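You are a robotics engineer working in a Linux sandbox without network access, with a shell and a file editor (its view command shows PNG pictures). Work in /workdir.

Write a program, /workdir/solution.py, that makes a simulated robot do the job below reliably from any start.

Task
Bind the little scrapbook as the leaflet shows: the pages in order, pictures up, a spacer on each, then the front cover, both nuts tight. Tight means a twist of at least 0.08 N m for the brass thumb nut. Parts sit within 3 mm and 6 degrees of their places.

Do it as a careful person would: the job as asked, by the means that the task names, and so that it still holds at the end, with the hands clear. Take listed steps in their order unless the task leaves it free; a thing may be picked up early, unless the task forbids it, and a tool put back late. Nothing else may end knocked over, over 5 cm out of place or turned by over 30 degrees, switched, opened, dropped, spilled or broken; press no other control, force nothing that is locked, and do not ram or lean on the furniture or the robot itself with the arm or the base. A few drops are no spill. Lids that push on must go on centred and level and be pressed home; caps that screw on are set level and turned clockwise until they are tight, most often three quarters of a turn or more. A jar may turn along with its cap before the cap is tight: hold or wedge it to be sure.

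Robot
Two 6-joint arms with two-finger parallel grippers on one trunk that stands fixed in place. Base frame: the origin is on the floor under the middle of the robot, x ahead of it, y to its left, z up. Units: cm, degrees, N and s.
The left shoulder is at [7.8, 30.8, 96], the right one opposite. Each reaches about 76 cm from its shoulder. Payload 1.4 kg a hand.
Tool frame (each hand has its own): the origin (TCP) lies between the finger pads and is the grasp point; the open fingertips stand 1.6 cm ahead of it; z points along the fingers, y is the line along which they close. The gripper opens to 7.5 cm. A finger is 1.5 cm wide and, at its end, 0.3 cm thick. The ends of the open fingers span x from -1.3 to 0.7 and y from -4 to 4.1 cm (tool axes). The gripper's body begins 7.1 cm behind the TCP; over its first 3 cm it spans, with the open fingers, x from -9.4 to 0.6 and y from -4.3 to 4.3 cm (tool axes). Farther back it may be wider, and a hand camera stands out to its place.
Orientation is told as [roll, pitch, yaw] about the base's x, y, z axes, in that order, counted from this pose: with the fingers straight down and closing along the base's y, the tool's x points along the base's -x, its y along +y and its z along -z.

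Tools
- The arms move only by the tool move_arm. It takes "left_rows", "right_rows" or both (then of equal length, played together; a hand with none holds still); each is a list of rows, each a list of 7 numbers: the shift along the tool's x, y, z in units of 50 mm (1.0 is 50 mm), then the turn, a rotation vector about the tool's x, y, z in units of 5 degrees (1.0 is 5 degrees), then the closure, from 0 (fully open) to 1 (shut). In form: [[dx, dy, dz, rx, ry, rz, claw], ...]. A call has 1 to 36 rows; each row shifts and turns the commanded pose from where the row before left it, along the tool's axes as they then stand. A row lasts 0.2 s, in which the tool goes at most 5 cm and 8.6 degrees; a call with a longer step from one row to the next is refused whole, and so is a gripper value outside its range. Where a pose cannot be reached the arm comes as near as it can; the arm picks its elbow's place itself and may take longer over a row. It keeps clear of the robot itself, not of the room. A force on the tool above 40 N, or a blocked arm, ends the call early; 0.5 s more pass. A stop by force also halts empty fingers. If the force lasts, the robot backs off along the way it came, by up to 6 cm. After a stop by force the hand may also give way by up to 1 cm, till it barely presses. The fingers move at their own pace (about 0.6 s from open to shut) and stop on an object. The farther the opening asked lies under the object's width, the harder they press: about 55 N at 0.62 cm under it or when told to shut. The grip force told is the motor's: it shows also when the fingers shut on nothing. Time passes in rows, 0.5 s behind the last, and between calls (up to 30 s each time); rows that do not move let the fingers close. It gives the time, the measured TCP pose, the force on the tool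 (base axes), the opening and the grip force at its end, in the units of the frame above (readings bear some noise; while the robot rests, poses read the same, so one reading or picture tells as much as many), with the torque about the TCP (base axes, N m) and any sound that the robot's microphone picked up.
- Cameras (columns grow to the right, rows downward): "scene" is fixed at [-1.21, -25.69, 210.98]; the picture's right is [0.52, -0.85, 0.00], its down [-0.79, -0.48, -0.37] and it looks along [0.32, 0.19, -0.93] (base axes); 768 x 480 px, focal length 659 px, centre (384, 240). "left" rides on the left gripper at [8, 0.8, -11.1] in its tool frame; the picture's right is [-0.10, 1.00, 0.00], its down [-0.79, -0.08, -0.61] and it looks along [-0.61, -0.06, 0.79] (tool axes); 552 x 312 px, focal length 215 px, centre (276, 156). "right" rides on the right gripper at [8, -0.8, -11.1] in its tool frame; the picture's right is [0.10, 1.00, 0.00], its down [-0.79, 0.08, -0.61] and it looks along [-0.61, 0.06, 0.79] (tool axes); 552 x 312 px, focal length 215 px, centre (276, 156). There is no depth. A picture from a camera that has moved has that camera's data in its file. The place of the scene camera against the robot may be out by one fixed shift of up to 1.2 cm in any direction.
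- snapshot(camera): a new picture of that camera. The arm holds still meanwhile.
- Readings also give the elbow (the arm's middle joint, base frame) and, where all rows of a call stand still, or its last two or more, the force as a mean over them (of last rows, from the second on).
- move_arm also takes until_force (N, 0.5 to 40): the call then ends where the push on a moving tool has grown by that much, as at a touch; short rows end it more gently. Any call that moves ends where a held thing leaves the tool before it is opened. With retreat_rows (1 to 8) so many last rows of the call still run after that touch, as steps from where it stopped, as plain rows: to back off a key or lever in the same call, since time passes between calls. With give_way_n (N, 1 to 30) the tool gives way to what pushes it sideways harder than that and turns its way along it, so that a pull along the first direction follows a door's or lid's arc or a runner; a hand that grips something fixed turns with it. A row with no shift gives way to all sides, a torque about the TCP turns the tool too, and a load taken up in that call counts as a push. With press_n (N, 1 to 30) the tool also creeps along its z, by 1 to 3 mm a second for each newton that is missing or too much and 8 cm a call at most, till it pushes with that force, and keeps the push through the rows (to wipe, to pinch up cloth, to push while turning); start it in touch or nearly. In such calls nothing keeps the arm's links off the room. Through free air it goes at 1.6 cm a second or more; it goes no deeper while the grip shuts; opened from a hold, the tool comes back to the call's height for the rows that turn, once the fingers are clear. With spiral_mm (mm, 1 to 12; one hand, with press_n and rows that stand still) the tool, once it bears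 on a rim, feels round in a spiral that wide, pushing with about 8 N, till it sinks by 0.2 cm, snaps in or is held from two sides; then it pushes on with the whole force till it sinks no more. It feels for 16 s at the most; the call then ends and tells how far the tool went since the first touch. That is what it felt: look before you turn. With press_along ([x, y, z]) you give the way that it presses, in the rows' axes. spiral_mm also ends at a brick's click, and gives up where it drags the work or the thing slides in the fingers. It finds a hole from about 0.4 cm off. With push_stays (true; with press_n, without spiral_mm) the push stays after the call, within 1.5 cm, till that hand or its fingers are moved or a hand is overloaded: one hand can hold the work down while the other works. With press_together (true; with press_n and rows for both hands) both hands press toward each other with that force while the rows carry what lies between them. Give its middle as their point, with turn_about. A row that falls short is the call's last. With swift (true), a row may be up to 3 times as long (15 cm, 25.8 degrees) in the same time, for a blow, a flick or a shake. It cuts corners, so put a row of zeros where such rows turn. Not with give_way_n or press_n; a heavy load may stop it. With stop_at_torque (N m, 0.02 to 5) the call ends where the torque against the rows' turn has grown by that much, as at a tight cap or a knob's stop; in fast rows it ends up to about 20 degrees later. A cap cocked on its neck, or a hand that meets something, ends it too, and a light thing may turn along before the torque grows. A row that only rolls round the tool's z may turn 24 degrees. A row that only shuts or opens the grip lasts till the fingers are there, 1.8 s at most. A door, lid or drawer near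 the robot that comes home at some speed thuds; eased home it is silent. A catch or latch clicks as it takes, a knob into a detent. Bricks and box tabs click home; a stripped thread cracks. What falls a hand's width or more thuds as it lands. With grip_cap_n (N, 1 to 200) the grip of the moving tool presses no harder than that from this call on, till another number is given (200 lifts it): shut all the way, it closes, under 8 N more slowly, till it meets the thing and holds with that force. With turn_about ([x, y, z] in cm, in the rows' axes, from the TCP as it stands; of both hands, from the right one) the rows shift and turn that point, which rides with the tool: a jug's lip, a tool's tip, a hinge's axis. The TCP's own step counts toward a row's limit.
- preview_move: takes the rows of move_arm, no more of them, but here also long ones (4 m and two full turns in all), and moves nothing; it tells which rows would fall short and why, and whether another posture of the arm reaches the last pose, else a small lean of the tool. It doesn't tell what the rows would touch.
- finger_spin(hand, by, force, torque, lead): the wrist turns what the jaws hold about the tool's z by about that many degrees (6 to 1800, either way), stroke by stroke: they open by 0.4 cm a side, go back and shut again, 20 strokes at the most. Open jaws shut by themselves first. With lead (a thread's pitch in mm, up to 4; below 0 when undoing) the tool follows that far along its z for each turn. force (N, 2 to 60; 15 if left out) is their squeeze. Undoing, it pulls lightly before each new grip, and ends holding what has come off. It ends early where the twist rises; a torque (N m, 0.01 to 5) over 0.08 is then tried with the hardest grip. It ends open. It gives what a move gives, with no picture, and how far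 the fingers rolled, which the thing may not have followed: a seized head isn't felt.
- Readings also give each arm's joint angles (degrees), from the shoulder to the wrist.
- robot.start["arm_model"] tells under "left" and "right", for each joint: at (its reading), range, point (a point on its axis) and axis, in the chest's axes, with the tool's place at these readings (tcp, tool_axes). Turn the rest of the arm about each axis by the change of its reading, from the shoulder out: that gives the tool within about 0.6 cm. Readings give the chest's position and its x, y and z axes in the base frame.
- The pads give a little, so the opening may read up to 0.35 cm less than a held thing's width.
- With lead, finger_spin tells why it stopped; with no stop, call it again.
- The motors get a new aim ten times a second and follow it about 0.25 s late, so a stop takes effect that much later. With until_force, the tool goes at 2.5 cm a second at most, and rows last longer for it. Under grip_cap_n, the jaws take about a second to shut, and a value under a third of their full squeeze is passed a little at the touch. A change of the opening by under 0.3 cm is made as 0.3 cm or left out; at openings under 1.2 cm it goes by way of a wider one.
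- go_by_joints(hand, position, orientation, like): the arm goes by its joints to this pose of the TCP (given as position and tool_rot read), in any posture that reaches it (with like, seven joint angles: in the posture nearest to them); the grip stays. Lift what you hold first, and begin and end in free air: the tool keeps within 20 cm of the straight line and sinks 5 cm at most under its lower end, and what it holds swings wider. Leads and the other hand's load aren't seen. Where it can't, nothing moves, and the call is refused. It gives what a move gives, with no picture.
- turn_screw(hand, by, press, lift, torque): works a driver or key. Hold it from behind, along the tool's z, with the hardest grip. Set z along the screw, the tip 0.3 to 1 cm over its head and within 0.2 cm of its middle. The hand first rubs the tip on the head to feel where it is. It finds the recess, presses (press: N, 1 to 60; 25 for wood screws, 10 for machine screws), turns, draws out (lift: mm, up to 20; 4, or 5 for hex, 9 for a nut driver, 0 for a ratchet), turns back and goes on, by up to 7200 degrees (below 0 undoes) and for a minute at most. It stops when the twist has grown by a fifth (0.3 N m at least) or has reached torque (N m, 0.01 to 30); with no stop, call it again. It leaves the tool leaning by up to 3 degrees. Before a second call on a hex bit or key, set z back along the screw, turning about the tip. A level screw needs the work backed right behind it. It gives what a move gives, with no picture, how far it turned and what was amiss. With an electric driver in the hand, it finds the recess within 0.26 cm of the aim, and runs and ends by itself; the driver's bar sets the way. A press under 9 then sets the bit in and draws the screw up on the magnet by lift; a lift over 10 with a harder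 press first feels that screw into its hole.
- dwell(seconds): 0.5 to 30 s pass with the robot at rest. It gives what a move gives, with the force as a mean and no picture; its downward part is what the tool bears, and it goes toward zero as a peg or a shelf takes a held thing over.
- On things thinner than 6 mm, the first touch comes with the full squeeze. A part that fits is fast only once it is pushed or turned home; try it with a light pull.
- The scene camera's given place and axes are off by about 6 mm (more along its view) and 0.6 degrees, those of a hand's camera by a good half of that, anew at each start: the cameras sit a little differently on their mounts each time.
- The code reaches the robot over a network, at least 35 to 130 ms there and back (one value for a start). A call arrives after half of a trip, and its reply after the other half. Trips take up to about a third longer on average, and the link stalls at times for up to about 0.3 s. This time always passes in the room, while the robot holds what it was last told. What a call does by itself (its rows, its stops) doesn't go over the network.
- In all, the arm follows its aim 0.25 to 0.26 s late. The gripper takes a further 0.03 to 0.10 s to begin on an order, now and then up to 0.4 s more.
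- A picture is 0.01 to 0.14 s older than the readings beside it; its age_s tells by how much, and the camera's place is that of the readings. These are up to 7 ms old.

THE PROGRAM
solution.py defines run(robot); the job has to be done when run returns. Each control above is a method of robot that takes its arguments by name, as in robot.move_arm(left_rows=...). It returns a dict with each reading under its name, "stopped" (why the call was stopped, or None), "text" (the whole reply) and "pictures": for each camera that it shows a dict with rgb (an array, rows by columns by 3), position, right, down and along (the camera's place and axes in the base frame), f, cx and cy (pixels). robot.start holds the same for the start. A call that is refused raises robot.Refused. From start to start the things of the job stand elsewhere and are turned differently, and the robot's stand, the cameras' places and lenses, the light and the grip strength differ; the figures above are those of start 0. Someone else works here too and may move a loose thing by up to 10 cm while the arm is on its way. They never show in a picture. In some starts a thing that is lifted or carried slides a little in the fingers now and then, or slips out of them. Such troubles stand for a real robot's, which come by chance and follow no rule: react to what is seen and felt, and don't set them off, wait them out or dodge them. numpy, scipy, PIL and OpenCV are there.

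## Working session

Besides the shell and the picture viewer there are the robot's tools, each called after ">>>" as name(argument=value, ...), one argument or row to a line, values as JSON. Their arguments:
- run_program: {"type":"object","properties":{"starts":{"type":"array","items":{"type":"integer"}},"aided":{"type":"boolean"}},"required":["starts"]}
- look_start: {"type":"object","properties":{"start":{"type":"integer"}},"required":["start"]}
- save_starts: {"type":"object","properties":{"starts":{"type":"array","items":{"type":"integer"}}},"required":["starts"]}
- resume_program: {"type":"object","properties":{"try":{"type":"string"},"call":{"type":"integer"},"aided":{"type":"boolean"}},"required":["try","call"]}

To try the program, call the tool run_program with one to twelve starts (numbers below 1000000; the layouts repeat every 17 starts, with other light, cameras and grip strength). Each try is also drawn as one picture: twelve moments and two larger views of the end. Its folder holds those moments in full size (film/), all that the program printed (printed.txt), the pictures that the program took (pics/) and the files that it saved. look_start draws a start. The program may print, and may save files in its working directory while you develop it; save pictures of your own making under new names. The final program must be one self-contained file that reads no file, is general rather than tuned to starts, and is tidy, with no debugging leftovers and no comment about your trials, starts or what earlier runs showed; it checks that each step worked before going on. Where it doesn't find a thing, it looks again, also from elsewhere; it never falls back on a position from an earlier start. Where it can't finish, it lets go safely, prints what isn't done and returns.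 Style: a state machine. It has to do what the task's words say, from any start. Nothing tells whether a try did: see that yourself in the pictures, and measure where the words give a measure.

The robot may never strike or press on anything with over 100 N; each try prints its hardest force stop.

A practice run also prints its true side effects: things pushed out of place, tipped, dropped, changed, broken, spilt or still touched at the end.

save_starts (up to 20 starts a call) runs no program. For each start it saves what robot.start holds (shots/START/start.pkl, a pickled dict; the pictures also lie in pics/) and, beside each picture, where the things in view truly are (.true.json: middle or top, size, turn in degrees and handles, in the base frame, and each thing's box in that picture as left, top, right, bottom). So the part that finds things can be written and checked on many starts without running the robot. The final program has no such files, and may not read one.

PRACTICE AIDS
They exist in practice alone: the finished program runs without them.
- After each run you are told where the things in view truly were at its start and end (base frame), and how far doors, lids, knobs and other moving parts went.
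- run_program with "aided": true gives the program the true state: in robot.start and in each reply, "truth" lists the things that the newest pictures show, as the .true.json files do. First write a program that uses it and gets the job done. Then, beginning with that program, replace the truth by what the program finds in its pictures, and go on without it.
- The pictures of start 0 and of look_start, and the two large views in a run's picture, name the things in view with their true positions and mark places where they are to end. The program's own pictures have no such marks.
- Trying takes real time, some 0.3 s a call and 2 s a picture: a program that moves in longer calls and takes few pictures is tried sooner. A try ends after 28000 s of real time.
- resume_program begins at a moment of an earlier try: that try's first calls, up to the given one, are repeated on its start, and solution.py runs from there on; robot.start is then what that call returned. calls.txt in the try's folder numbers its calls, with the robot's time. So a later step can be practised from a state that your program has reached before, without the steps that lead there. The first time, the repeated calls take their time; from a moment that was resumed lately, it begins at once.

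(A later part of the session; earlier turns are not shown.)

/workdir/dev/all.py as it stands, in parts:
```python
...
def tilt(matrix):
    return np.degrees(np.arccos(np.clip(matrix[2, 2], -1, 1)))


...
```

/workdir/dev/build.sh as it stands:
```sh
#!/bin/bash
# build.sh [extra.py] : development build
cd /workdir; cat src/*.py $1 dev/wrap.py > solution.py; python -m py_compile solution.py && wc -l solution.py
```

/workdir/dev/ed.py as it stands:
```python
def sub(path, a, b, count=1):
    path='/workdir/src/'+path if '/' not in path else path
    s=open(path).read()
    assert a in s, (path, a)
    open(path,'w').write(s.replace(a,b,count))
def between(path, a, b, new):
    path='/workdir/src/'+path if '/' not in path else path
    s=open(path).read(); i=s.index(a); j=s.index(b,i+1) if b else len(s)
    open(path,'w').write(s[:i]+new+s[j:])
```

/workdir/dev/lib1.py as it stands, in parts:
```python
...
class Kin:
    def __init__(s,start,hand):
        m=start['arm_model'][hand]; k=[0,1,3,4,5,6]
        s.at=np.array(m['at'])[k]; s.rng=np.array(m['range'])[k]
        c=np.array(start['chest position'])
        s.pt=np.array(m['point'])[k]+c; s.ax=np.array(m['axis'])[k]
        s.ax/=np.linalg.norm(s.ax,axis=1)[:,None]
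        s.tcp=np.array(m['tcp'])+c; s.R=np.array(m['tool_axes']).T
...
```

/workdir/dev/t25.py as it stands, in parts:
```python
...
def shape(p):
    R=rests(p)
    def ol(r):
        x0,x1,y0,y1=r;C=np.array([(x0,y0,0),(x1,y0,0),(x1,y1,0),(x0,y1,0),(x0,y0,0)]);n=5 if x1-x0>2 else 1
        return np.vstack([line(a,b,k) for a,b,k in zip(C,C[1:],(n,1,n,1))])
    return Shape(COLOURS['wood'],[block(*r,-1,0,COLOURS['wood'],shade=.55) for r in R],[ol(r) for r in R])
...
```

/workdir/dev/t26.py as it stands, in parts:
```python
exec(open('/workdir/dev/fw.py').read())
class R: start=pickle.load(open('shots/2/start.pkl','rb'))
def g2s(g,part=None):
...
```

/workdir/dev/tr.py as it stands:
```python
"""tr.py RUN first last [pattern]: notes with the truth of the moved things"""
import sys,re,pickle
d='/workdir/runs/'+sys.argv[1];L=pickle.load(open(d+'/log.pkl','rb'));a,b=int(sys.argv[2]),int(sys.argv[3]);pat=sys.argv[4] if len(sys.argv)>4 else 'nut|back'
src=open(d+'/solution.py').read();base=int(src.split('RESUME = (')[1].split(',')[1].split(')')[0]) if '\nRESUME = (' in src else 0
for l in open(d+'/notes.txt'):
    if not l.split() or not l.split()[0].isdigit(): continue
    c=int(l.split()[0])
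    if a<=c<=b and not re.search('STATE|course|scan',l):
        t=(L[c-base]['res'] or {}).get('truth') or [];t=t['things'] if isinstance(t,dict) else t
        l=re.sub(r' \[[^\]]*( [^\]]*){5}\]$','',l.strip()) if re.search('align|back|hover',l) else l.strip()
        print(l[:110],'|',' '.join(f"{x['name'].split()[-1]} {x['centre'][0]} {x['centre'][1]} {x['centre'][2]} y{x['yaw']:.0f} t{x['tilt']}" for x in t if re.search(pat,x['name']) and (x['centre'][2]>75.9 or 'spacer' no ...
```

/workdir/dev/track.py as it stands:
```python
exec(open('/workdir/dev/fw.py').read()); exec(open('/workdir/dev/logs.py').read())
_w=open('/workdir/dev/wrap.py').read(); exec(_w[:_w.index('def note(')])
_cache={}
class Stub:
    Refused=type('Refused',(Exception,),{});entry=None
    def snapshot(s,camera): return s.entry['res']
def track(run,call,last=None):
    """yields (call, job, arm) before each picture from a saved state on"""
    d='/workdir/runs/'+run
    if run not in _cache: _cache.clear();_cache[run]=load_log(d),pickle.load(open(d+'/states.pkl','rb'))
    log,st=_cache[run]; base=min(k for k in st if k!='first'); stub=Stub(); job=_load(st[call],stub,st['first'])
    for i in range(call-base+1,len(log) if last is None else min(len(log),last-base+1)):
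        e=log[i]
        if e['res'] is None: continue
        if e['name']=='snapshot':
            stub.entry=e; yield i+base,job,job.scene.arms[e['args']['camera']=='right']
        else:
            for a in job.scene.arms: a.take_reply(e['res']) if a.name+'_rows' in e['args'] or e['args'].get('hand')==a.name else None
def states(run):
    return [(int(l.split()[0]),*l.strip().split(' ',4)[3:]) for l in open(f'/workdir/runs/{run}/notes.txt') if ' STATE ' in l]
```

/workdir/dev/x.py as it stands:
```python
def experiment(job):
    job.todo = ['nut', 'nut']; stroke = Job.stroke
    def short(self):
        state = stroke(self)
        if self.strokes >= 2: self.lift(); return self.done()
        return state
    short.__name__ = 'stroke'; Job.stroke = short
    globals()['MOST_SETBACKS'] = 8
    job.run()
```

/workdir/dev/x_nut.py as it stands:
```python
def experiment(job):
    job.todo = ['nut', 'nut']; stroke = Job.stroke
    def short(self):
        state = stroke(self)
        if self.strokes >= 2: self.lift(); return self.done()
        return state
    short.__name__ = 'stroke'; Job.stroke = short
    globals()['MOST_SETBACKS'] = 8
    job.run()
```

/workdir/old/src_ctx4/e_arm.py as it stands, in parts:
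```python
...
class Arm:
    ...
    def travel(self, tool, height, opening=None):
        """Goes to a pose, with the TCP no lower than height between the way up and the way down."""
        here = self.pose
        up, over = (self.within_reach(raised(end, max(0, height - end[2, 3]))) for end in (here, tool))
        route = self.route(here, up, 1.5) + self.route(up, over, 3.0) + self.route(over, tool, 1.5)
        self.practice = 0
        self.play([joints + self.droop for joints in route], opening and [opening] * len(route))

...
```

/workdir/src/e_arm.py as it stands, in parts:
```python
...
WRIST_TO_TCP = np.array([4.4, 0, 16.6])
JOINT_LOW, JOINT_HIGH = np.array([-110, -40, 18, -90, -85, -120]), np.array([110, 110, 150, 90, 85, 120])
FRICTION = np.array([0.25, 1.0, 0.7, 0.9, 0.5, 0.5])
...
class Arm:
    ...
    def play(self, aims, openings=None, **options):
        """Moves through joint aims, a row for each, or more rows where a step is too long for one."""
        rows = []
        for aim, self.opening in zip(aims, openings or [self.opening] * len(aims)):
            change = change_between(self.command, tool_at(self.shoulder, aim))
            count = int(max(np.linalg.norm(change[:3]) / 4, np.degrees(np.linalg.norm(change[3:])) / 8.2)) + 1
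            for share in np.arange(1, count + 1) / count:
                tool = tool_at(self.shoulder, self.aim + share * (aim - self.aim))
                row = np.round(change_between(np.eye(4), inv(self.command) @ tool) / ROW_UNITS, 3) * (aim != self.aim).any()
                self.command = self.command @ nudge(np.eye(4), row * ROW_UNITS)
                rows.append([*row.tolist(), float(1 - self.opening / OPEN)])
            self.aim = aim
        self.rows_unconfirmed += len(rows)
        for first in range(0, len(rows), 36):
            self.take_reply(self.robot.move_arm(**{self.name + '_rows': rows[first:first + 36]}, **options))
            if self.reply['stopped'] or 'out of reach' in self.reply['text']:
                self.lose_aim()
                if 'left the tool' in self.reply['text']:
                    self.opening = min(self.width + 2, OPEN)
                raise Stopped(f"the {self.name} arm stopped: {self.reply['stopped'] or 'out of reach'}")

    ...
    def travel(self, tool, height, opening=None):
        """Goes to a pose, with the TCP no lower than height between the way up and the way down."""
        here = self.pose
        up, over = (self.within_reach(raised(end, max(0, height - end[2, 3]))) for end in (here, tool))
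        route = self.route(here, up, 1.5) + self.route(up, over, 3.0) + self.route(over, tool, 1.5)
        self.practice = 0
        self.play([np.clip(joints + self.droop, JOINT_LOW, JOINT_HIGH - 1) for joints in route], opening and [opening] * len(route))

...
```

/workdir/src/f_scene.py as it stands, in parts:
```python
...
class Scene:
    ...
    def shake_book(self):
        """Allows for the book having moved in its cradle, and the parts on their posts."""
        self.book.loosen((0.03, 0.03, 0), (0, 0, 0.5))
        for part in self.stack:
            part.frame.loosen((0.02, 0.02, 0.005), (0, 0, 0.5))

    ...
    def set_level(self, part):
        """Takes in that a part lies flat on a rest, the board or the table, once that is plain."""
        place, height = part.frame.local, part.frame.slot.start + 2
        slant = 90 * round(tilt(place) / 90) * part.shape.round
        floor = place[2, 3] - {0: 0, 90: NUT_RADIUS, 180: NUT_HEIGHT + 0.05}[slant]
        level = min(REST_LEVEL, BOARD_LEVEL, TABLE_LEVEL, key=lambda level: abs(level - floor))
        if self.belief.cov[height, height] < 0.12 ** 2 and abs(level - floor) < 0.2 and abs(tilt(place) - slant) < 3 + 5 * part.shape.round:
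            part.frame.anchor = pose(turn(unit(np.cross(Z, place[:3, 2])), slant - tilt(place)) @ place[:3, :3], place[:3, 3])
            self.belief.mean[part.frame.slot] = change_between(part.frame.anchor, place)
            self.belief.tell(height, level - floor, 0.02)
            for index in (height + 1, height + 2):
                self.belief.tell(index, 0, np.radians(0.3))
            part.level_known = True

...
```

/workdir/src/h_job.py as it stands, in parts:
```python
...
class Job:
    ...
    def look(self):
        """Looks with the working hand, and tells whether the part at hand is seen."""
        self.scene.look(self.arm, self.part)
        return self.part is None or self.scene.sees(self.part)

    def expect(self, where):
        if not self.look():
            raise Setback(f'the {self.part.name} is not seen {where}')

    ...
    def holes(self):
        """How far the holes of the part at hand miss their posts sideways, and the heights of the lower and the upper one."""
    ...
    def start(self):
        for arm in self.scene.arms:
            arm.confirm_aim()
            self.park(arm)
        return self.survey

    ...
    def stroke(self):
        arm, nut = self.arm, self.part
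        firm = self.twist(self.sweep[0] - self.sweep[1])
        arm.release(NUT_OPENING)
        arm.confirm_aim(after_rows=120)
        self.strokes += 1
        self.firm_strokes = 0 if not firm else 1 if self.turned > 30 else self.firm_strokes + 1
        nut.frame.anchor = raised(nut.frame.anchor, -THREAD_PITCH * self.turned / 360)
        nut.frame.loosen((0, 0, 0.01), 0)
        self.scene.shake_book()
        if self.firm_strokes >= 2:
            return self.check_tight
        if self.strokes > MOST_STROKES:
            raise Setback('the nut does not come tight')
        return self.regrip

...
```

View /workdir/v/a.png

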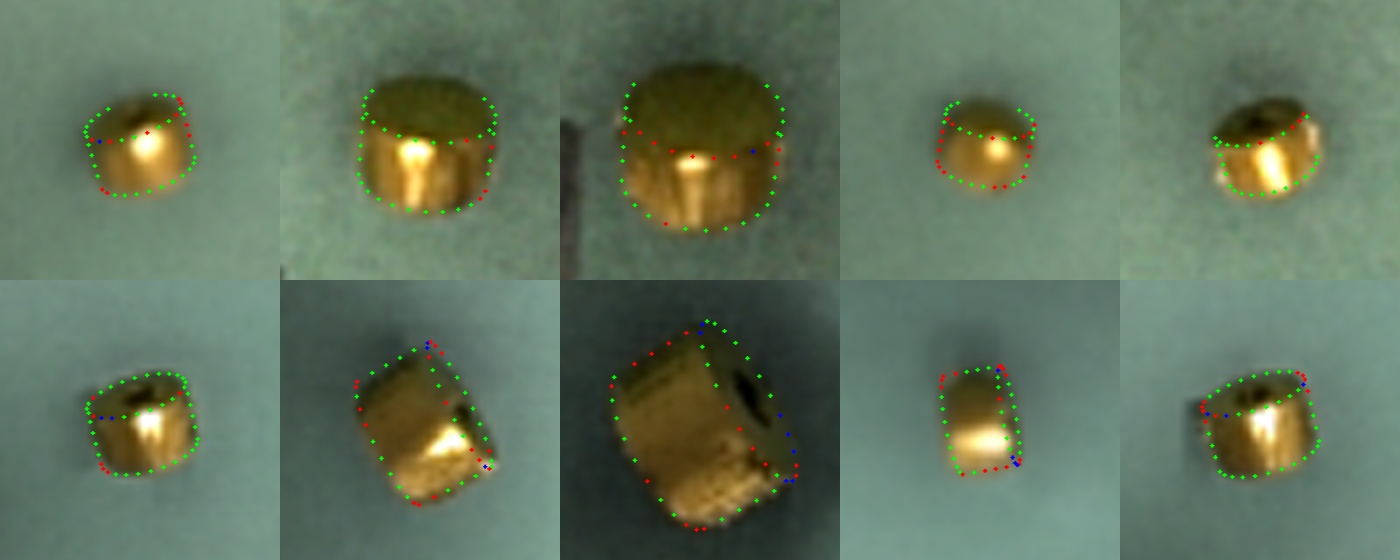

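```bash
cd /workdir; python - <<'EOF'
exec(open('/workdir/dev/ed.py').read())
sub('f_scene.py',"""        if self.belief.cov[height, height] < 0.12 ** 2 and abs(level - floor) < 0.2 and abs(tilt(place) - slant) < 3 + 5 * part.shape.round:
""","""        most_gap, most_tilt = (0.42, 8) if slant else (0.2, 3)
        if self.belief.cov[height, height] < 0.12 ** 2 and abs(level - floor) < most_gap and abs(tilt(place) - slant) < most_tilt:
""")
EOF
dev/build.sh dev/x_nut.py
```

```text
1996 solution.py
```

>>> run_program(
  starts=[41,58],
  aided=true,
)

```text
start 41: the program ran to its end; ended at 436 s after 234 calls; force stops 0; side effects: none; picture: runs/025_start41/film.png
truly, at the start (base frame, cm): blue scrapbook page middle [42.0, 20.0, 75.7], turned -90.0 degrees; grey spacer strip middle [41.5, -8.5, 75.5], turned -90.0 degrees; yellow scrapbook page middle [51.2, 34.5, 75.7], turned -90.0 degrees; grey spacer strip middle [41.5, -14.0, 75.5], turned -90.0 degrees; green scrapbook page middle [51.2, 20.0, 75.7], turned -90.0 degrees; grey spacer strip middle [41.5, -19.5, 75.5], turned -90.0 degrees; pink scrapbook page middle [42.0, 34.5, 75.7], turned -90.0 degrees; grey spacer strip middle [41.5, -25.0, 75.5], turned -90.0 degrees; scrapbook front middle [51.2, -11.6, 75.6], turned -90.0 degrees; brass thumb nut middle [50.1, -23.7, 74.9], turned 142.0 degrees; brass thumb nut middle [50.4, -35.5, 74.0], turned 5.0 degrees; green craft board middle [47.0, 5.0, 74.6], turned -90.0 degrees; scrapbook back middle [49.5, 4.9, 77.1], turned -90.0 degrees; scrapbook leaflet middle [73.7, 9.4, 86.8], turned -89.0 degrees
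truly, at the end (base frame, cm): blue scrapbook page middle [42.0, 20.0, 75.7], turned -90.0 degrees; grey spacer strip middle [41.5, -8.5, 75.5], turned -90.0 degrees; yellow scrapbook page middle [51.2, 34.5, 75.7], turned -90.0 degrees; grey spacer strip middle [41.5, -14.0, 75.5], turned -90.0 degrees; green scrapbook page middle [51.2, 20.0, 75.7], turned -90.0 degrees; grey spacer strip middle [41.5, -19.5, 75.5], turned -90.0 degrees; pink scrapbook page middle [42.0, 34.5, 75.7], turned -90.0 degrees; grey spacer strip middle [41.5, -25.0, 75.5], turned -90.0 degrees; scrapbook front middle [51.2, -11.6, 75.6], turned -90.0 degrees; brass thumb nut middle [51.4, 9.7, 79.2], turned 116.0 degrees; brass thumb nut middle [47.8, 9.7, 79.2], turned 50.0 degrees; green craft board middle [47.0, 5.0, 74.6], turned -90.0 degrees; scrapbook back middle [49.5, 5.0, 77.1], turned -91.0 degrees; orange t-shirt middle [61.1, 63.7, 77.3], its own corners (two of the hem, then the upper outer ends) [[53.8, 63.7, 73.6], [61.0, 65.1, 73.6], [66.4, 54.4, 73.6], [56.2, 72.1, 73.6]], the middle of its top edge [69.0, 62.7, 74.2], 19% lying open
The scrapbook is bound.
real 381 sim 436.2 calls 235 todo 0 setbacks 6

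start 58: the program ran to its end; ended at 336 s after 190 calls; force stops 0; side effects: none; picture: runs/025_start58/film.png
truly, at the start (base frame, cm): blue scrapbook page middle [42.0, 20.0, 75.7], turned -90.0 degrees; grey spacer strip middle [41.5, -8.5, 75.5], turned -90.0 degrees; yellow scrapbook page middle [51.2, 34.5, 75.7], turned -90.0 degrees; grey spacer strip middle [41.5, -14.0, 75.5], turned -90.0 degrees; green scrapbook page middle [51.2, 20.0, 75.7], turned -90.0 degrees; grey spacer strip middle [41.5, -19.5, 75.5], turned -90.0 degrees; pink scrapbook page middle [42.0, 34.5, 75.7], turned -90.0 degrees; grey spacer strip middle [41.5, -25.0, 75.5], turned -90.0 degrees; scrapbook front middle [51.2, -11.6, 75.6], turned -90.0 degrees; brass thumb nut middle [50.1, -23.7, 74.9], turned 142.0 degrees; brass thumb nut middle [50.4, -35.5, 74.0], turned 5.0 degrees; scrapbook back middle [49.5, 4.9, 77.1], turned -90.0 degrees; green craft board middle [47.0, 5.0, 74.6], turned -90.0 degrees; scrapbook leaflet middle [73.7, 9.4, 86.8], turned -89.0 degrees
truly, at the end (base frame, cm): blue scrapbook page middle [42.0, 20.0, 75.7], turned -90.0 degrees; grey spacer strip middle [41.5, -8.5, 75.5], turned -90.0 degrees; yellow scrapbook page middle [51.2, 34.5, 75.7], turned -90.0 degrees; grey spacer strip middle [41.5, -14.0, 75.5], turned -90.0 degrees; green scrapbook page middle [51.2, 20.0, 75.7], turned -90.0 degrees; grey spacer strip middle [41.5, -19.5, 75.5], turned -90.0 degrees; pink scrapbook page middle [42.0, 34.5, 75.7], turned -90.0 degrees; grey spacer strip middle [41.5, -25.0, 75.5], turned -90.0 degrees; scrapbook front middle [51.2, -11.6, 75.6], turned -90.0 degrees; brass thumb nut middle [51.3, 9.7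, 79.2], turned 127.0 degrees; brass thumb nut middle [47.7, 9.7, 79.2], turned -152.0 degrees; green craft board middle [47.0, 5.0, 74.6], turned -90.0 degrees; scrapbook back middle [49.5, 5.0, 77.1], turned -91.0 degrees; orange t-shirt middle [61.1, 63.7, 77.3], its own corners (two of the hem, then the upper outer ends) [[53.8, 63.7, 73.6], [61.0, 65.1, 73.6], [66.4, 54.4, 73.6], [56.2, 72.1, 73.6]], the middle of its top edge [69.0, 62.7, 74.2], 19% lying open
The scrapbook is bound.
real 309 sim 336.1 calls 191 todo 0 setbacks 2
```

```bash
cd /workdir; for r in 025_start41 025_start58; do echo == $r; grep -E "SETB|FOUND nut|merit|grip \w+ |set down|shut|GONE|FOLL" runs/$r/notes.txt | grep -v STATE | cut -c1-130; done
```

```text
== 025_start41
6 8s FOUND nut 0.94 [0.44 -43.27 -0.87 0.10 -0.01 0.02] 0.09 1
11 27s FOUND nut 1.00 [0.52 -33.38 -1.00 0.00 -0.14 0.01] 0.24 1
13 30s FOLLOWED nut 0.05 1.00 [0.46 -1.86 -1.02 -0.02 -0.03 0.00]
13 30s grip right carry [-0.53 -0.30 1.92 -37.32 140.88 11.76] 1.63 4.03
16 35s merit 0.93 0.95 0.60 0.05 False
24 45s shut 1.52 38.30 [0.57 -33.30 -1.01 -0.08 0.08 -0.00] 1.00
44 75s SETBACK the nut has not caught its thread
86 151s grip right carry [-0.48 -0.27 1.98 -38.15 145.53 10.30] 1.63 4.03
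89 155s merit 0.99 1.00 0.68 0.02 True
89 155s SETBACK the nut does not lie as it seemed to
94 162s FOLLOWED spacer 0.44 1.00 [-0.01 -0.05 0.00 0.00 0.00 0.00]
94 162s FOLLOWED spacer 0.57 1.00 [0.00 -0.08 0.00 0.00 0.00 0.00]
94 162s grip right set_down [0.00 -0.68 -0.79 -31.28 -31.65 -85.30] 1.63 4.03
97 168s merit 0.88 0.89 -0.56 0.02 True
99 170s SETBACK the nut is not seen under the hand
104 178s GONE nut 0.00 [0.96 -45.21 -0.85 -179.97 -0.29 -0.19]
104 178s FOUND nut 1.00 [-5.26 -48.83 -1.87 -1.67 -0.09 0.93] 1.69 19
104 178s FOUND nut 1.00 [-5.39 -48.71 -1.66 0.76 2.56 -0.45] 2.49 19
104 178s grip right carry [-0.51 -0.30 1.96 -38.31 144.01 10.87] 1.63 4.03
107 185s merit 0.99 1.00 0.67 0.01 True
107 185s SETBACK the nut does not lie as it seemed to
112 191s FOLLOWED spacer 0.46 1.00 [-0.03 -0.08 -0.00 -0.00 -0.00 0.00]
112 191s grip right set_down [-0.05 -0.67 -0.80 -32.76 -30.49 -89.88] 1.63 4.03
115 197s merit 0.83 0.84 -0.54 0.02 True
125 207s shut 1.48 36.50 [-5.03 -48.78 -0.85 -179.80 7.53 -0.10] 0.87
127 209s set down 16.51 [-10.95 -5.74 0.07 -53.50 100.90 -81.01]
141 244s FOUND nut 1.00 [-10.84 -5.52 -0.38 30.11 79.26 -7.40] 84.52 19
141 244s FOUND nut 0.97 [-10.77 -5.50 -0.50 50.37 68.36 5.99] 84.69 19
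142 250s grip right set_down [-0.89 0.76 1.10 131.66 -48.20 77.08] 1.63 4.03
145 258s merit 0.76 0.84 0.72 0.13 False
145 258s FOUND nut 0.92 [-11.27 -5.12 -0.47 49.99 80.43 -4.05] 94.51 19
145 258s SETBACK the nut does not lie as it seemed to
151 273s FOLLOWED nut 0.35 0.88 [0.38 -0.29 0.18 -0.06 0.00 0.00]
152 277s grip right set_down [-1.04 0.52 1.05 141.04 -33.04 82.61] 1.63 4.03
155 285s merit 0.86 0.98 0.79 0.19 False
158 289s SETBACK the right arm stopped: out of reach
165 308s grip right set_down [-1.13 0.45 0.98 139.14 -26.68 90.66] 1.63 4.03
168 316s merit 0.85 0.93 0.69 0.14 False
174 322s shut 1.52 38.10 [-10.87 -5.33 -0.19 41.85 80.10 -9.21] 0.79
176 324s set down 7.27 [-10.70 -5.88 -0.59 11.56 23.48 -7.94]
187 345s FOUND nut 1.00 [-10.76 -6.16 -0.73 -6.68 4.52 7.38] 7.94 19
187 345s FOUND nut 1.00 [-10.60 -6.03 -1.09 -9.39 1.33 7.49] 9.46 19
188 352s grip left carry [-0.14 -0.31 2.00 -94.57 143.82 7.63] 1.63 4.03
191 358s merit 0.82 0.91 0.88 0.15 False
201 369s shut 1.52 37.00 [-10.42 -5.89 -1.07 -3.74 2.97 11.42] 0.81
== 025_start58
6 8s FOUND nut 0.97 [0.45 -43.56 -1.07 0.16 0.05 0.02] 0.14 1
6 8s FOUND nut 1.00 [0.60 -33.35 -1.08 -0.06 0.07 0.02] 0.09 1
13 29s FOLLOWED nut 0.09 0.96 [0.42 -1.48 -0.73 0.01 -0.01 -0.00]
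13 29s grip right carry [-0.53 -0.30 1.92 -37.28 140.87 11.76] 1.63 4.03
16 34s merit 0.98 1.00 0.62 0.04 False
24 43s shut 1.51 34.50 [0.53 -33.23 -1.01 -0.17 0.17 -0.00] 0.90
68 126s grip right carry [-0.48 -0.27 1.98 -38.15 145.54 10.30] 1.63 4.03
71 130s merit 0.98 1.00 0.67 0.03 True
71 130s SETBACK the nut does not lie as it seemed to
76 136s grip right set_down [-0.19 0.65 -0.79 36.85 -27.88 100.86] 1.63 4.03
79 141s merit 0.93 0.95 -0.58 0.04 True
89 153s shut 1.52 37.90 [1.03 -45.17 -0.85 179.98 0.07 0.13] 0.80
91 154s set down 16.42 [-10.95 -5.74 0.07 80.17 61.96 32.48]
104 182s FOUND nut 0.95 [-10.76 -5.35 -0.09 30.67 79.46 -8.07] 84.94 19
104 182s FOUND nut 0.98 [-10.74 -5.36 -0.13 30.54 79.70 -8.17] 85.12 19
105 188s grip right set_down [-1.19 0.34 0.96 139.88 -19.59 96.35] 1.63 4.03
108 196s merit 0.80 0.86 0.61 0.10 False
126 216s shut 1.53 37.50 [-10.64 -5.26 -0.21 42.77 78.96 -0.41] 0.74
128 218s set down 7.65 [-10.72 -5.87 -0.55 11.80 26.80 -14.27]
139 239s FOUND nut 1.00 [-11.02 -5.55 -0.20 40.44 -11.88 -5.74] 42.12 19
139 239s FOUND nut 0.68 [-11.34 -5.57 0.47 97.02 3.47 2.80] 97.00 19
139 239s grip right set_down [-0.00 1.11 1.07 92.83 -92.76 50.40] 1.63 4.03
142 246s FOLLOWED nut 0.07 0.74 [0.36 0.25 -0.89 -0.04 -0.01 0.01]
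142 246s merit 0.40 0.74 0.81 0.57 False
142 246s FOUND nut 1.00 [-10.96 -5.83 -1.05 -1.65 -0.67 -0.81] 1.88 19
142 246s SETBACK the nut does not lie as it seemed to
148 257s grip left carry [-0.07 -0.07 2.08 -65.64 167.57 0.02] 1.63 4.03
151 262s merit 0.68 0.90 0.91 0.37 False
151 262s FOUND nut 1.00 [-10.82 -5.81 -1.36 -0.57 4.67 -0.32] 4.58 19
161 274s shut 1.52 38.40 [-10.80 -5.82 -1.01 -0.13 -0.13 -16.61] 0.64
```

```bash
cd /workdir; python dev/tr.py 025_start41 26 62 nut | cut -c1-170 | sed 's/nut 50.4 -35.5 74.0 y5 t180//'; python - <<'EOF'
import pickle
L=pickle.load(open('/workdir/runs/025_start41/log.pkl','rb'));print(L[158]['res']['text'].split('\n')[-3:])
EOF
```

```text
26 47s lifted 1.52 [-0.09 -0.06 -0.08 0.04 -0.25 0.18] 1.00 | nut 49.4 -23.7 75.9 y143 t1 
31 55s holes [0.06 -0.09 4.10] 0.00 0.95 -1.00 | nut 51.3 9.5 80.0 y-177 t1 
33 58s holes [0.16 0.07 4.53] 0.00 0.95 1.30 | nut 51.4 9.7 80.5 y-177 t1 
35 61s holes [0.05 -0.16 3.85] 0.00 0.91 0.20 | nut 51.3 9.5 79.8 y-177 t1 
37 63s holes [0.20 -0.24 4.09] 0.00 0.95 -0.30 | nut 51.5 9.4 80.1 y-177 t1 
39 66s holes [0.01 -0.06 4.16] 0.00 0.96 0.10 | nut 51.3 9.6 80.1 y-177 t0 
39 66s push 1.39 | nut 51.3 9.6 80.1 y-177 t0 
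41 68s holes [0.07 0.09 3.32] 0.00 0.90 3.00 | nut 51.4 9.7 79.3 y-176 t2 
42 71s twist 60.14 1.52 False 0.05 | nut 51.5 9.7 79.3 y124 t2 
43 71s holes [0.28 0.06 3.28] 0.00 0.64 0.90 | nut 51.5 9.7 79.3 y124 t2 
44 75s twist -59.99 1.52 False -0.04 | nut 51.4 9.9 79.3 y-176 t2 
44 75s SETBACK the nut has not caught its thread | nut 51.4 9.9 79.3 y-176 t2 
44 75s holes [0.23 0.28 3.29] 0.00 0.64 0.70 | nut 51.4 9.9 79.3 y-176 t2 
52 82s holes [0.35 -0.24 3.54] 0.00 1.00 0.40 | nut 51.6 9.3 79.5 y-166 t2 
54 85s holes [0.10 -0.10 4.14] 0.00 0.88 1.00 | nut 51.3 9.5 80.1 y-165 t2 
56 88s holes [-0.04 0.06 4.01] 0.00 0.88 -0.60 | nut 51.1 9.6 79.7 y-165 t1 
56 88s push 1.24 | nut 51.1 9.6 79.7 y-165 t1 
58 90s holes [-0.02 0.15 3.29] 0.00 0.86 3.50 | nut 51.3 9.8 79.3 y-165 t1 
59 94s twist 80.32 1.52 False 0.04 | nut 51.4 9.7 79.3 y116 t1 
60 94s holes [0.19 0.02 3.26] 0.00 0.50 0.70 | nut 51.4 9.7 79.3 y116 t1 
["right joints allow a turn about the tool's z of: [0.0, -10.0]", 'chest position: [0.01, -0.03, 96.0]', 'chest axes: [[1.0, 0.0, 0.0], [0.0, 1.0, 0.0], [0.0, 0.0, 1.0]]']
```

```bash
cd /workdir; python - <<'EOF'
import pickle
L=pickle.load(open('/workdir/runs/025_start41/log.pkl','rb'));print([l for l in L[158]['res']['text'].split('\n') if 'reach' in l or 'right_joint' in l or 'allow' in l])
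for c in range(40,60):
    e=L[c];r=e['res'];t=r.get('truth') or [];t=t['things'] if isinstance(t,dict) else t
    print(c,e['name'],r.get('right_position'),r.get('right_width'),r.get('right_contact_force'),[(x['name'][-4:],x['centre'],x['yaw'],x['tilt']) for x in t if 'back' in x['name'] or ('nut' in x['name'] and x['centre'][2]>77)])
EOF
python dev/ov.py 025_start41 "[41,43,46,52]" 5 4 "(235,120,305,210)"
```

```text
['right_joint angles: [39.6, 71.8, 0.0, 36.6, 87.2, 63.1, -105.2]', 'right hand out of reach, approached as far as the arm can: row 2 (row 2: joint 4 at its end (1 is at the shoulder); short by 1.1 cm and 1.0 degrees)', "right joints allow a turn about the tool's z of: [0.0, -10.0]"]
40 move_arm [51.14, 8.95, 80.36] 1.52 [-1.6, -0.9, 3.0] [(' nut', [51.4, 9.7, 79.3], -176.0, 2), ('back', [49.6, 4.9, 77.4], -89.0, 2)]
41 snapshot None None None [(' nut', [51.4, 9.7, 79.3], -176.0, 2), ('back', [49.6, 4.9, 77.4], -89.0, 2)]
42 move_arm [51.17, 9.33, 80.33] 1.52 [-3.1, -5.4, 0.9] [(' nut', [51.5, 9.7, 79.3], 124.0, 2), ('back', [49.6, 5.0, 77.3], -91.0, 2)]
43 snapshot None None None [(' nut', [51.5, 9.7, 79.3], 124.0, 2), ('back', [49.6, 5.0, 77.3], -91.0, 2)]
44 move_arm [51.39, 8.86, 80.29] 1.52 [-6.3, -3.6, 0.7] [(' nut', [51.4, 9.9, 79.3], -176.0, 2), ('back', [49.6, 5.0, 77.3], -90.0, 2)]
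45 move_arm [51.2, 8.75, 82.03] 1.52 [-1.4, -1.4, -0.6] [(' nut', [51.2, 9.7, 80.9], -176.0, 3), ('back', [49.4, 5.0, 77.1], -90.0, 0)]
46 go_by_joints [51.16, 8.78, 82.07] 1.52 [0.4, -0.1, -0.1] [(' nut', [51.2, 9.7, 80.9], -176.0, 3), ('back', [49.4, 5.0, 77.1], -90.0, 0)]
47 snapshot None None None [(' nut', [51.2, 9.7, 80.9], -176.0, 3), ('back', [49.4, 5.0, 77.1], -90.0, 0)]
48 move_arm [51.48, 8.77, 83.9] 1.52 [2.1, 2.2, 0.9] [(' nut', [51.4, 9.9, 82.8], -166.0, 1), ('back', [49.4, 5.0, 77.1], -90.0, 0)]
49 go_by_joints [51.44, 8.79, 83.5] 1.52 [-4.8, -3.7, -0.2] [(' nut', [51.4, 9.8, 82.4], -166.0, 1), ('back', [49.4, 5.0, 77.1], -90.0, 0)]
50 snapshot None None None [(' nut', [51.4, 9.8, 82.4], -166.0, 1), ('back', [49.4, 5.0, 77.1], -90.0, 0)]
51 move_arm [51.45, 8.52, 80.58] 1.52 [-5.5, -3.6, 0.4] [(' nut', [51.6, 9.3, 79.5], -166.0, 2), ('back', [49.4, 5.0, 77.1], -90.0, 0)]
52 snapshot None None None [(' nut', [51.6, 9.3, 79.5], -166.0, 2), ('back', [49.4, 5.0, 77.1], -90.0, 0)]
53 move_arm [51.13, 8.71, 81.19] 1.52 [-3.9, -3.0, 1.0] [(' nut', [51.3, 9.5, 80.1], -165.0, 2), ('back', [49.4, 5.0, 77.1], -90.0, 0)]
54 snapshot None None None [(' nut', [51.3, 9.5, 80.1], -165.0, 2), ('back', [49.4, 5.0, 77.1], -90.0, 0)]
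55 move_arm [51.0, 8.8, 80.98] 1.52 [-4.9, -3.8, -0.6] [(' nut', [51.2, 9.6, 79.9], -165.0, 1), ('back', [49.4, 5.0, 77.1], -90.0, 0)]
56 snapshot None None None [(' nut', [51.1, 9.6, 79.7], -165.0, 1), ('back', [49.4, 5.0, 77.1], -90.0, 0)]
57 move_arm [51.05, 8.85, 80.34] 1.52 [2.2, 0.6, 3.5] [(' nut', [51.3, 9.8, 79.3], -165.0, 1), ('back', [49.5, 5.0, 77.2], -89.0, 1)]
58 snapshot None None None [(' nut', [51.3, 9.8, 79.3], -165.0, 1), ('back', [49.5, 5.0, 77.2], -89.0, 1)]
59 move_arm [51.06, 9.39, 80.34] 1.52 [-2.7, -4.3, 0.7] [(' nut', [51.4, 9.7, 79.3], 116.0, 1), ('back', [49.5, 5.0, 77.2], -91.0, 1)]
41 {'board': np.float64(1.0), 'cradle': np.float64(0.96), 'back': np.float64(0.56), 'posts': np.float64(0.71), 'blue page': np.float64(1.0), 'yellow page': np.float64(0.91), 'green page': np.float64(1.0), 'pink page': np.float64(0.98), 'nut': np.float64(0.9)} [ 0.03  0.01  0.02  0.05 -0.24 -0.04] [ 1.87  0.09  3.32 -0.05  0.2  39.92]
43 {'board': np.float64(0.49), 'cradle': np.float64(0.87), 'back': np.float64(0.61), 'posts': np.float64(0.88), 'blue page': np.float64(1.0), 'yellow page': np.float64(0.98), 'green page': np.float64(1.0), 'front cover': np.float64(0.97), 'nut': np.float64(0.64)} [ 0.03  0.02  0.02  0.03 -0.24 -0.04] [  2.08   0.06   3.28   0.04   0.09 -19.87]Traceback (most recent call last):
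  File "/workdir/dev/ov.py", line 6, in <module>
    e=log[c-base];assert e['name']=='snapshot',(c,e['name'])
                         ^^^^^^^^^^^^^^^^^^^^^
AssertionError: (46, 'go_by_joints')
```

View /workdir/v/a.png

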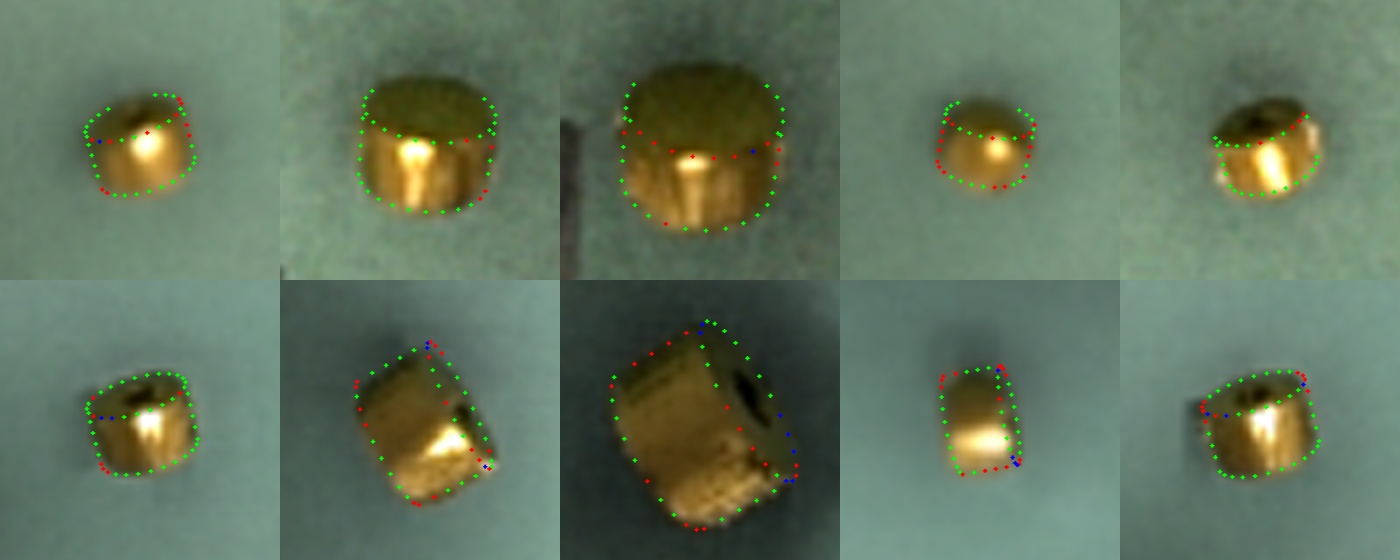

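```bash
cd /workdir; python - <<'EOF'
exec(open('/workdir/dev/ed.py').read())
sub('e_arm.py',"self.play([np.clip(joints + self.droop, JOINT_LOW, JOINT_HIGH - 1) for joints in route], opening","self.play([joints + self.droop for joints in route], opening")
sub('e_arm.py',"for aim, self.opening in zip(aims, openings or [self.opening] * len(aims)):","for aim, self.opening in zip(np.clip(aims, JOINT_LOW, JOINT_HIGH), openings or [self.opening] * len(aims)):")
sub('e_arm.py',"JOINT_LOW, JOINT_HIGH = np.array([-110, -40, 18, -90, -85, -120]), np.array([110, 110, 150, 90, 85, 120])","JOINT_LOW, JOINT_HIGH = np.array([-110, -40, 18, -89, -85, -119]), np.array([110, 110, 150, 89, 85, 119])")
sub('h_job.py',"""        self.look()
        if self.holes()[0] > 0.25:""","""        self.scene.shake_book()
        self.look()
        if self.holes()[0] > 0.35:""")
import pickle
m=pickle.load(open('shots/2/start.pkl','rb'))['arm_model']['right']
print(m if not isinstance(m,dict) else {k:([j['range'] for j in v] if k=='joints' else None) for k,v in m.items()})
print([(l,200005-200005%17+17+l) for l in range(17)])
EOF
echo > dev/x.py; dev/build.sh dev/x.py
```

```text
{'at': None, 'range': None, 'point': None, 'axis': None, 'slides': None, 'tcp': None, 'tool_axes': None}
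[(0, 200022), (1, 200023), (2, 200024), (3, 200025), (4, 200026), (5, 200027), (6, 200028), (7, 200029), (8, 200030), (9, 200031), (10, 200032), (11, 200033), (12, 200034), (13, 200035), (14, 200036), (15, 200037), (16, 200038)]
1989 solution.py
```

```bash
cd /workdir; python - <<'EOF'
import pickle
m=pickle.load(open('shots/2/start.pkl','rb'))['arm_model']['right'];print(m['range'])
EOF
grep -c "np.clip(aims" solution.py; grep -c "def experiment" solution.py
```

```text
[[-148.0, 173.0], [-88.0, 118.0], [0.0, 0.0], [2.0, 175.0], [-88.0, 88.0], [2.0, 178.0], [-118.0, 118.0]]
1
0
```

>>> run_program(
  starts=[200030,200034,200025,200032],
  aided=true,
)

```text
start 200030: the program ran to its end; ended at 1619 s after 1025 calls; force stops 0; side effects: none; picture: runs/026_start200030/film.png
truly, at the start (base frame, cm): blue scrapbook page middle [47.0, 5.0, 75.7], turned -90.0 degrees; grey spacer strip middle [46.5, -23.5, 75.5], turned -90.0 degrees; yellow scrapbook page middle [56.2, 19.5, 75.7], turned -90.0 degrees; grey spacer strip middle [46.5, -29.0, 75.5], turned -90.0 degrees; green scrapbook page middle [56.2, 5.0, 75.7], turned -90.0 degrees; grey spacer strip middle [46.5, -34.5, 75.5], turned -90.0 degrees; pink scrapbook page middle [47.0, 19.5, 75.7], turned -90.0 degrees; grey spacer strip middle [46.5, -40.0, 75.5], turned -90.0 degrees; scrapbook front middle [56.2, -26.6, 75.6], turned -90.0 degrees; brass thumb nut middle [56.2, -37.5, 74.9], turned -90.0 degrees; brass thumb nut middle [54.1, -49.1, 74.0], turned -31.0 degrees; green craft board middle [52.0, -10.0, 74.6], turned -90.0 degrees; scrapbook back middle [54.5, -10.1, 77.1], turned -90.0 degrees
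truly, at the end (base frame, cm): blue scrapbook page middle [54.5, -9.9, 76.0], turned -90.0 degrees; grey spacer strip middle [54.6, -5.2, 76.1], turned -90.0 degrees; yellow scrapbook page middle [54.5, -9.9, 76.5], turned -90.0 degrees; grey spacer strip middle [54.6, -5.2, 76.6], turned 90.0 degrees; green scrapbook page middle [54.5, -9.9, 77.0], turned -90.0 degrees; grey spacer strip middle [54.6, -5.3, 77.1], turned -90.0 degrees; pink scrapbook page middle [54.6, -9.9, 77.6], turned -89.0 degrees; grey spacer strip middle [54.6, -5.3, 77.7], turned -90.0 degrees; scrapbook front middle [54.5, -10.1, 78.0], turned -89.0 degrees; brass thumb nut middle [56.3, -5.3, 78.8], turned -40.0 degrees; brass thumb nut middle [52.7, -5.3, 78.8], turned -63.0 degrees; green craft board middle [52.0, -10.0, 74.6], turned -90.0 degrees; scrapbook back middle [54.5, -10.0, 77.1], turned -89.0 degrees; orange t-shirt middle [66.1, 48.7, 77.3], its own corners (two of the hem, then the upper outer ends) [[58.8, 48.7, 73.6], [66.0, 50.1, 73.6], [71.4, 39.3, 73.6], [61.2, 57.1, 73.6]], the middle of its top edge [74.0, 47.7, 74.2], 19% lying open
The scrapbook is bound.
real 2018 sim 1618.6 calls 1026 todo 0 setbacks 11

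start 200034: the program ran to its end; ended at 1119 s after 659 calls; force stops 0; side effects: none; picture: runs/026_start200034/film.png
truly, at the start (base frame, cm): blue scrapbook page middle [32.0, 20.0, 75.7], turned -90.0 degrees; grey spacer strip middle [31.5, -8.5, 75.5], turned -90.0 degrees; yellow scrapbook page middle [41.2, 34.5, 75.7], turned -90.0 degrees; grey spacer strip middle [31.5, -14.0, 75.5], turned -90.0 degrees; green scrapbook page middle [41.2, 20.0, 75.7], turned -90.0 degrees; grey spacer strip middle [31.5, -19.5, 75.5], turned -90.0 degrees; pink scrapbook page middle [32.0, 34.5, 75.7], turned -90.0 degrees; grey spacer strip middle [31.5, -25.0, 75.5], turned -90.0 degrees; scrapbook front middle [41.2, -11.6, 75.6], turned -90.0 degrees; brass thumb nut middle [41.2, -22.5, 74.9], turned -90.0 degrees; brass thumb nut middle [42.7, -30.7, 74.9], turned -43.0 degrees; scrapbook back middle [39.5, 4.9, 77.1], turned -90.0 degrees; green craft board middle [37.0, 5.0, 74.6], turned -90.0 degrees; orange t-shirt middle [51.1, 63.7, 77.3], its own corners (two of the hem, then the upper outer ends) [[43.8, 63.7, 73.6], [51.0, 65.1, 73.6], [56.4, 54.4, 73.6], [46.2, 72.1, 73.6]], the middle of its top edge [59.0, 62.8, 74.2], 19% lying open
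truly, at the end (base frame, cm): blue scrapbook page middle [39.5, 4.9, 76.0], turned -91.0 degrees; yellow scrapbook page middle [39.6, 4.9, 76.5], turned -90.0 degrees; green scrapbook page middle [39.5, 4.9, 77.0], turned -90.0 degrees; pink scrapbook page middle [39.5, 4.9, 77.6], turned -90.0 degrees; scrapbook front middle [39.5, 5.0, 78.0], turned -89.0 degrees; brass thumb nut middle [41.3, 9.7, 78.8], turned 12.0 degrees; brass thumb nut middle [37.7, 9.7, 78.8], turned 84.0 degrees; scrapbook back middle [39.6, 4.9, 77.1], turned -90.0 degrees; green craft board middle [37.0, 5.0, 74.6], turned -90.0 degrees
The scrapbook is bound.
real 1404 sim 1119.3 calls 660 todo 0 setbacks 5

start 200025: the program ran to its end; ended at 1389 s after 870 calls; force stops 0; side effects: none; picture: runs/026_start200025/film.png
truly, at the start (base frame, cm): blue scrapbook page middle [42.0, 10.0, 75.7], turned -90.0 degrees; grey spacer strip middle [41.5, -18.5, 75.5], turned -90.0 degrees; yellow scrapbook page middle [51.2, 24.5, 75.7], turned -90.0 degrees; grey spacer strip middle [41.5, -24.0, 75.5], turned -90.0 degrees; green scrapbook page middle [51.2, 10.0, 75.7], turned -90.0 degrees; grey spacer strip middle [41.5, -29.5, 75.5], turned -90.0 degrees; pink scrapbook page middle [42.0, 24.5, 75.7], turned -90.0 degrees; grey spacer strip middle [41.5, -35.0, 75.5], turned -90.0 degrees; scrapbook front middle [51.2, -21.6, 75.6], turned -90.0 degrees; brass thumb nut middle [50.0, -33.9, 74.9], turned 121.0 degrees; brass thumb nut middle [51.7, -42.6, 74.9], turned -71.0 degrees; green craft board middle [47.0, -5.0, 74.6], turned -90.0 degrees; scrapbook back middle [49.5, -5.1, 77.1], turned -90.0 degrees; orange t-shirt middle [61.1, 53.7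, 77.3], its own corners (two of the hem, then the upper outer ends) [[53.8, 53.7, 73.6], [61.0, 55.1, 73.6], [66.4, 44.4, 73.6], [56.2, 62.1, 73.6]], the middle of its top edge [69.0, 52.7, 74.2], 19% lying open
truly, at the end (base frame, cm): blue scrapbook page middle [49.4, -5.0, 76.0], turned -91.0 degrees; grey spacer strip middle [49.5, -0.3, 76.1], turned -91.0 degrees; yellow scrapbook page middle [49.4, -5.0, 76.5], turned -90.0 degrees; grey spacer strip middle [49.5, -0.4, 76.6], turned -90.0 degrees; green scrapbook page middle [49.5, -5.0, 77.0], turned -90.0 degrees; grey spacer strip middle [49.4, -0.3, 77.1], turned -90.0 degrees; pink scrapbook page middle [49.5, -5.0, 77.6], turned -90.0 degrees; scrapbook front middle [49.5, -5.0, 78.0], turned -89.0 degrees; brass thumb nut middle [51.3, -0.3, 78.8], turned -180.0 degrees; brass thumb nut middle [47.7, -0.3, 78.8], turned 65.0 degrees; orange t-shirt middle [61.1, 53.7, 77.3], its own corners (two of the hem, then the upper outer ends) [[53.8, 53.7, 73.6], [61.0, 55.1, 73.6], [66.4, 44.4, 73.6], [56.2, 62.1, 73.6]], the middle of its top edge [69.0, 52.7, 74.2], 19% lying open; green craft board middle [47.0, -5.0, 74.6], turned -90.0 degrees; scrapbook back middle [49.5, -5.0, 77.1], turned -90.0 degrees
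The scrapbook is bound.
real 1824 sim 1388.8 calls 871 todo 0 setbacks 12

start 200032: the program ran to its end; ended at 1090 s after 478 calls; force stops 0; side effects: none; picture: runs/026_start200032/film.png
truly, at the start (base frame, cm): blue scrapbook page middle [47.0, 10.0, 75.7], turned -90.0 degrees; grey spacer strip middle [46.5, -18.5, 75.5], turned -90.0 degrees; yellow scrapbook page middle [56.2, 24.5, 75.7], turned -90.0 degrees; grey spacer strip middle [46.5, -24.0, 75.5], turned -90.0 degrees; green scrapbook page middle [56.2, 10.0, 75.7], turned -90.0 degrees; grey spacer strip middle [46.5, -29.5, 75.5], turned -90.0 degrees; pink scrapbook page middle [47.0, 24.5, 75.7], turned -90.0 degrees; grey spacer strip middle [46.5, -35.0, 75.5], turned -90.0 degrees; scrapbook front middle [56.2, -21.6, 75.6], turned -90.0 degrees; brass thumb nut middle [56.2, -32.5, 74.9], turned -90.0 degrees; brass thumb nut middle [57.1, -40.9, 74.9], turned -61.0 degrees; green craft board middle [52.0, -5.0, 74.6], turned -90.0 degrees; scrapbook back middle [54.5, -5.1, 77.1], turned -90.0 degrees
truly, at the end (base frame, cm): blue scrapbook page middle [50.7, -4.4, 76.2], turned -92.0 degrees; grey spacer strip middle [46.5, -18.5, 75.5], turned -90.0 degrees; yellow scrapbook page middle [56.2, 24.5, 75.7], turned -90.0 degrees; grey spacer strip middle [46.5, -24.0, 75.5], turned -90.0 degrees; green scrapbook page middle [56.2, 10.0, 75.7], turned -90.0 degrees; grey spacer strip middle [46.5, -29.5, 75.5], turned -90.0 degrees; pink scrapbook page middle [47.0, 24.5, 75.7], turned -90.0 degrees; grey spacer strip middle [46.5, -35.0, 75.5], turned -90.0 degrees; scrapbook front middle [56.2, -21.6, 75.6], turned -90.0 degrees; brass thumb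 nut middle [56.2, -32.5, 74.9], turned -90.0 degrees; brass thumb nut middle [57.1, -40.9, 74.9], turned -61.0 degrees; scrapbook back middle [50.4, -4.5, 77.3], turned -90.0 degrees; orange t-shirt middle [66.1, 53.7, 77.3], its own corners (two of the hem, then the upper outer ends) [[58.8, 53.7, 73.6], [66.0, 55.1, 73.6], [71.4, 44.3, 73.6], [61.2, 62.1, 73.6]], the middle of its top edge [74.0, 52.7, 74.2], 19% lying open; green craft board middle [52.0, -5.0, 74.6], turned -90.0 degrees
Giving up: the hand does not come down where it should.
Not done: blue page, spacer, yellow page, spacer, green page, spacer, pink page, spacer, front cover, squaring, nut, nut, retightening, squaring
real 1445 sim 1089.5 calls 479 todo 14 setbacks 13
```

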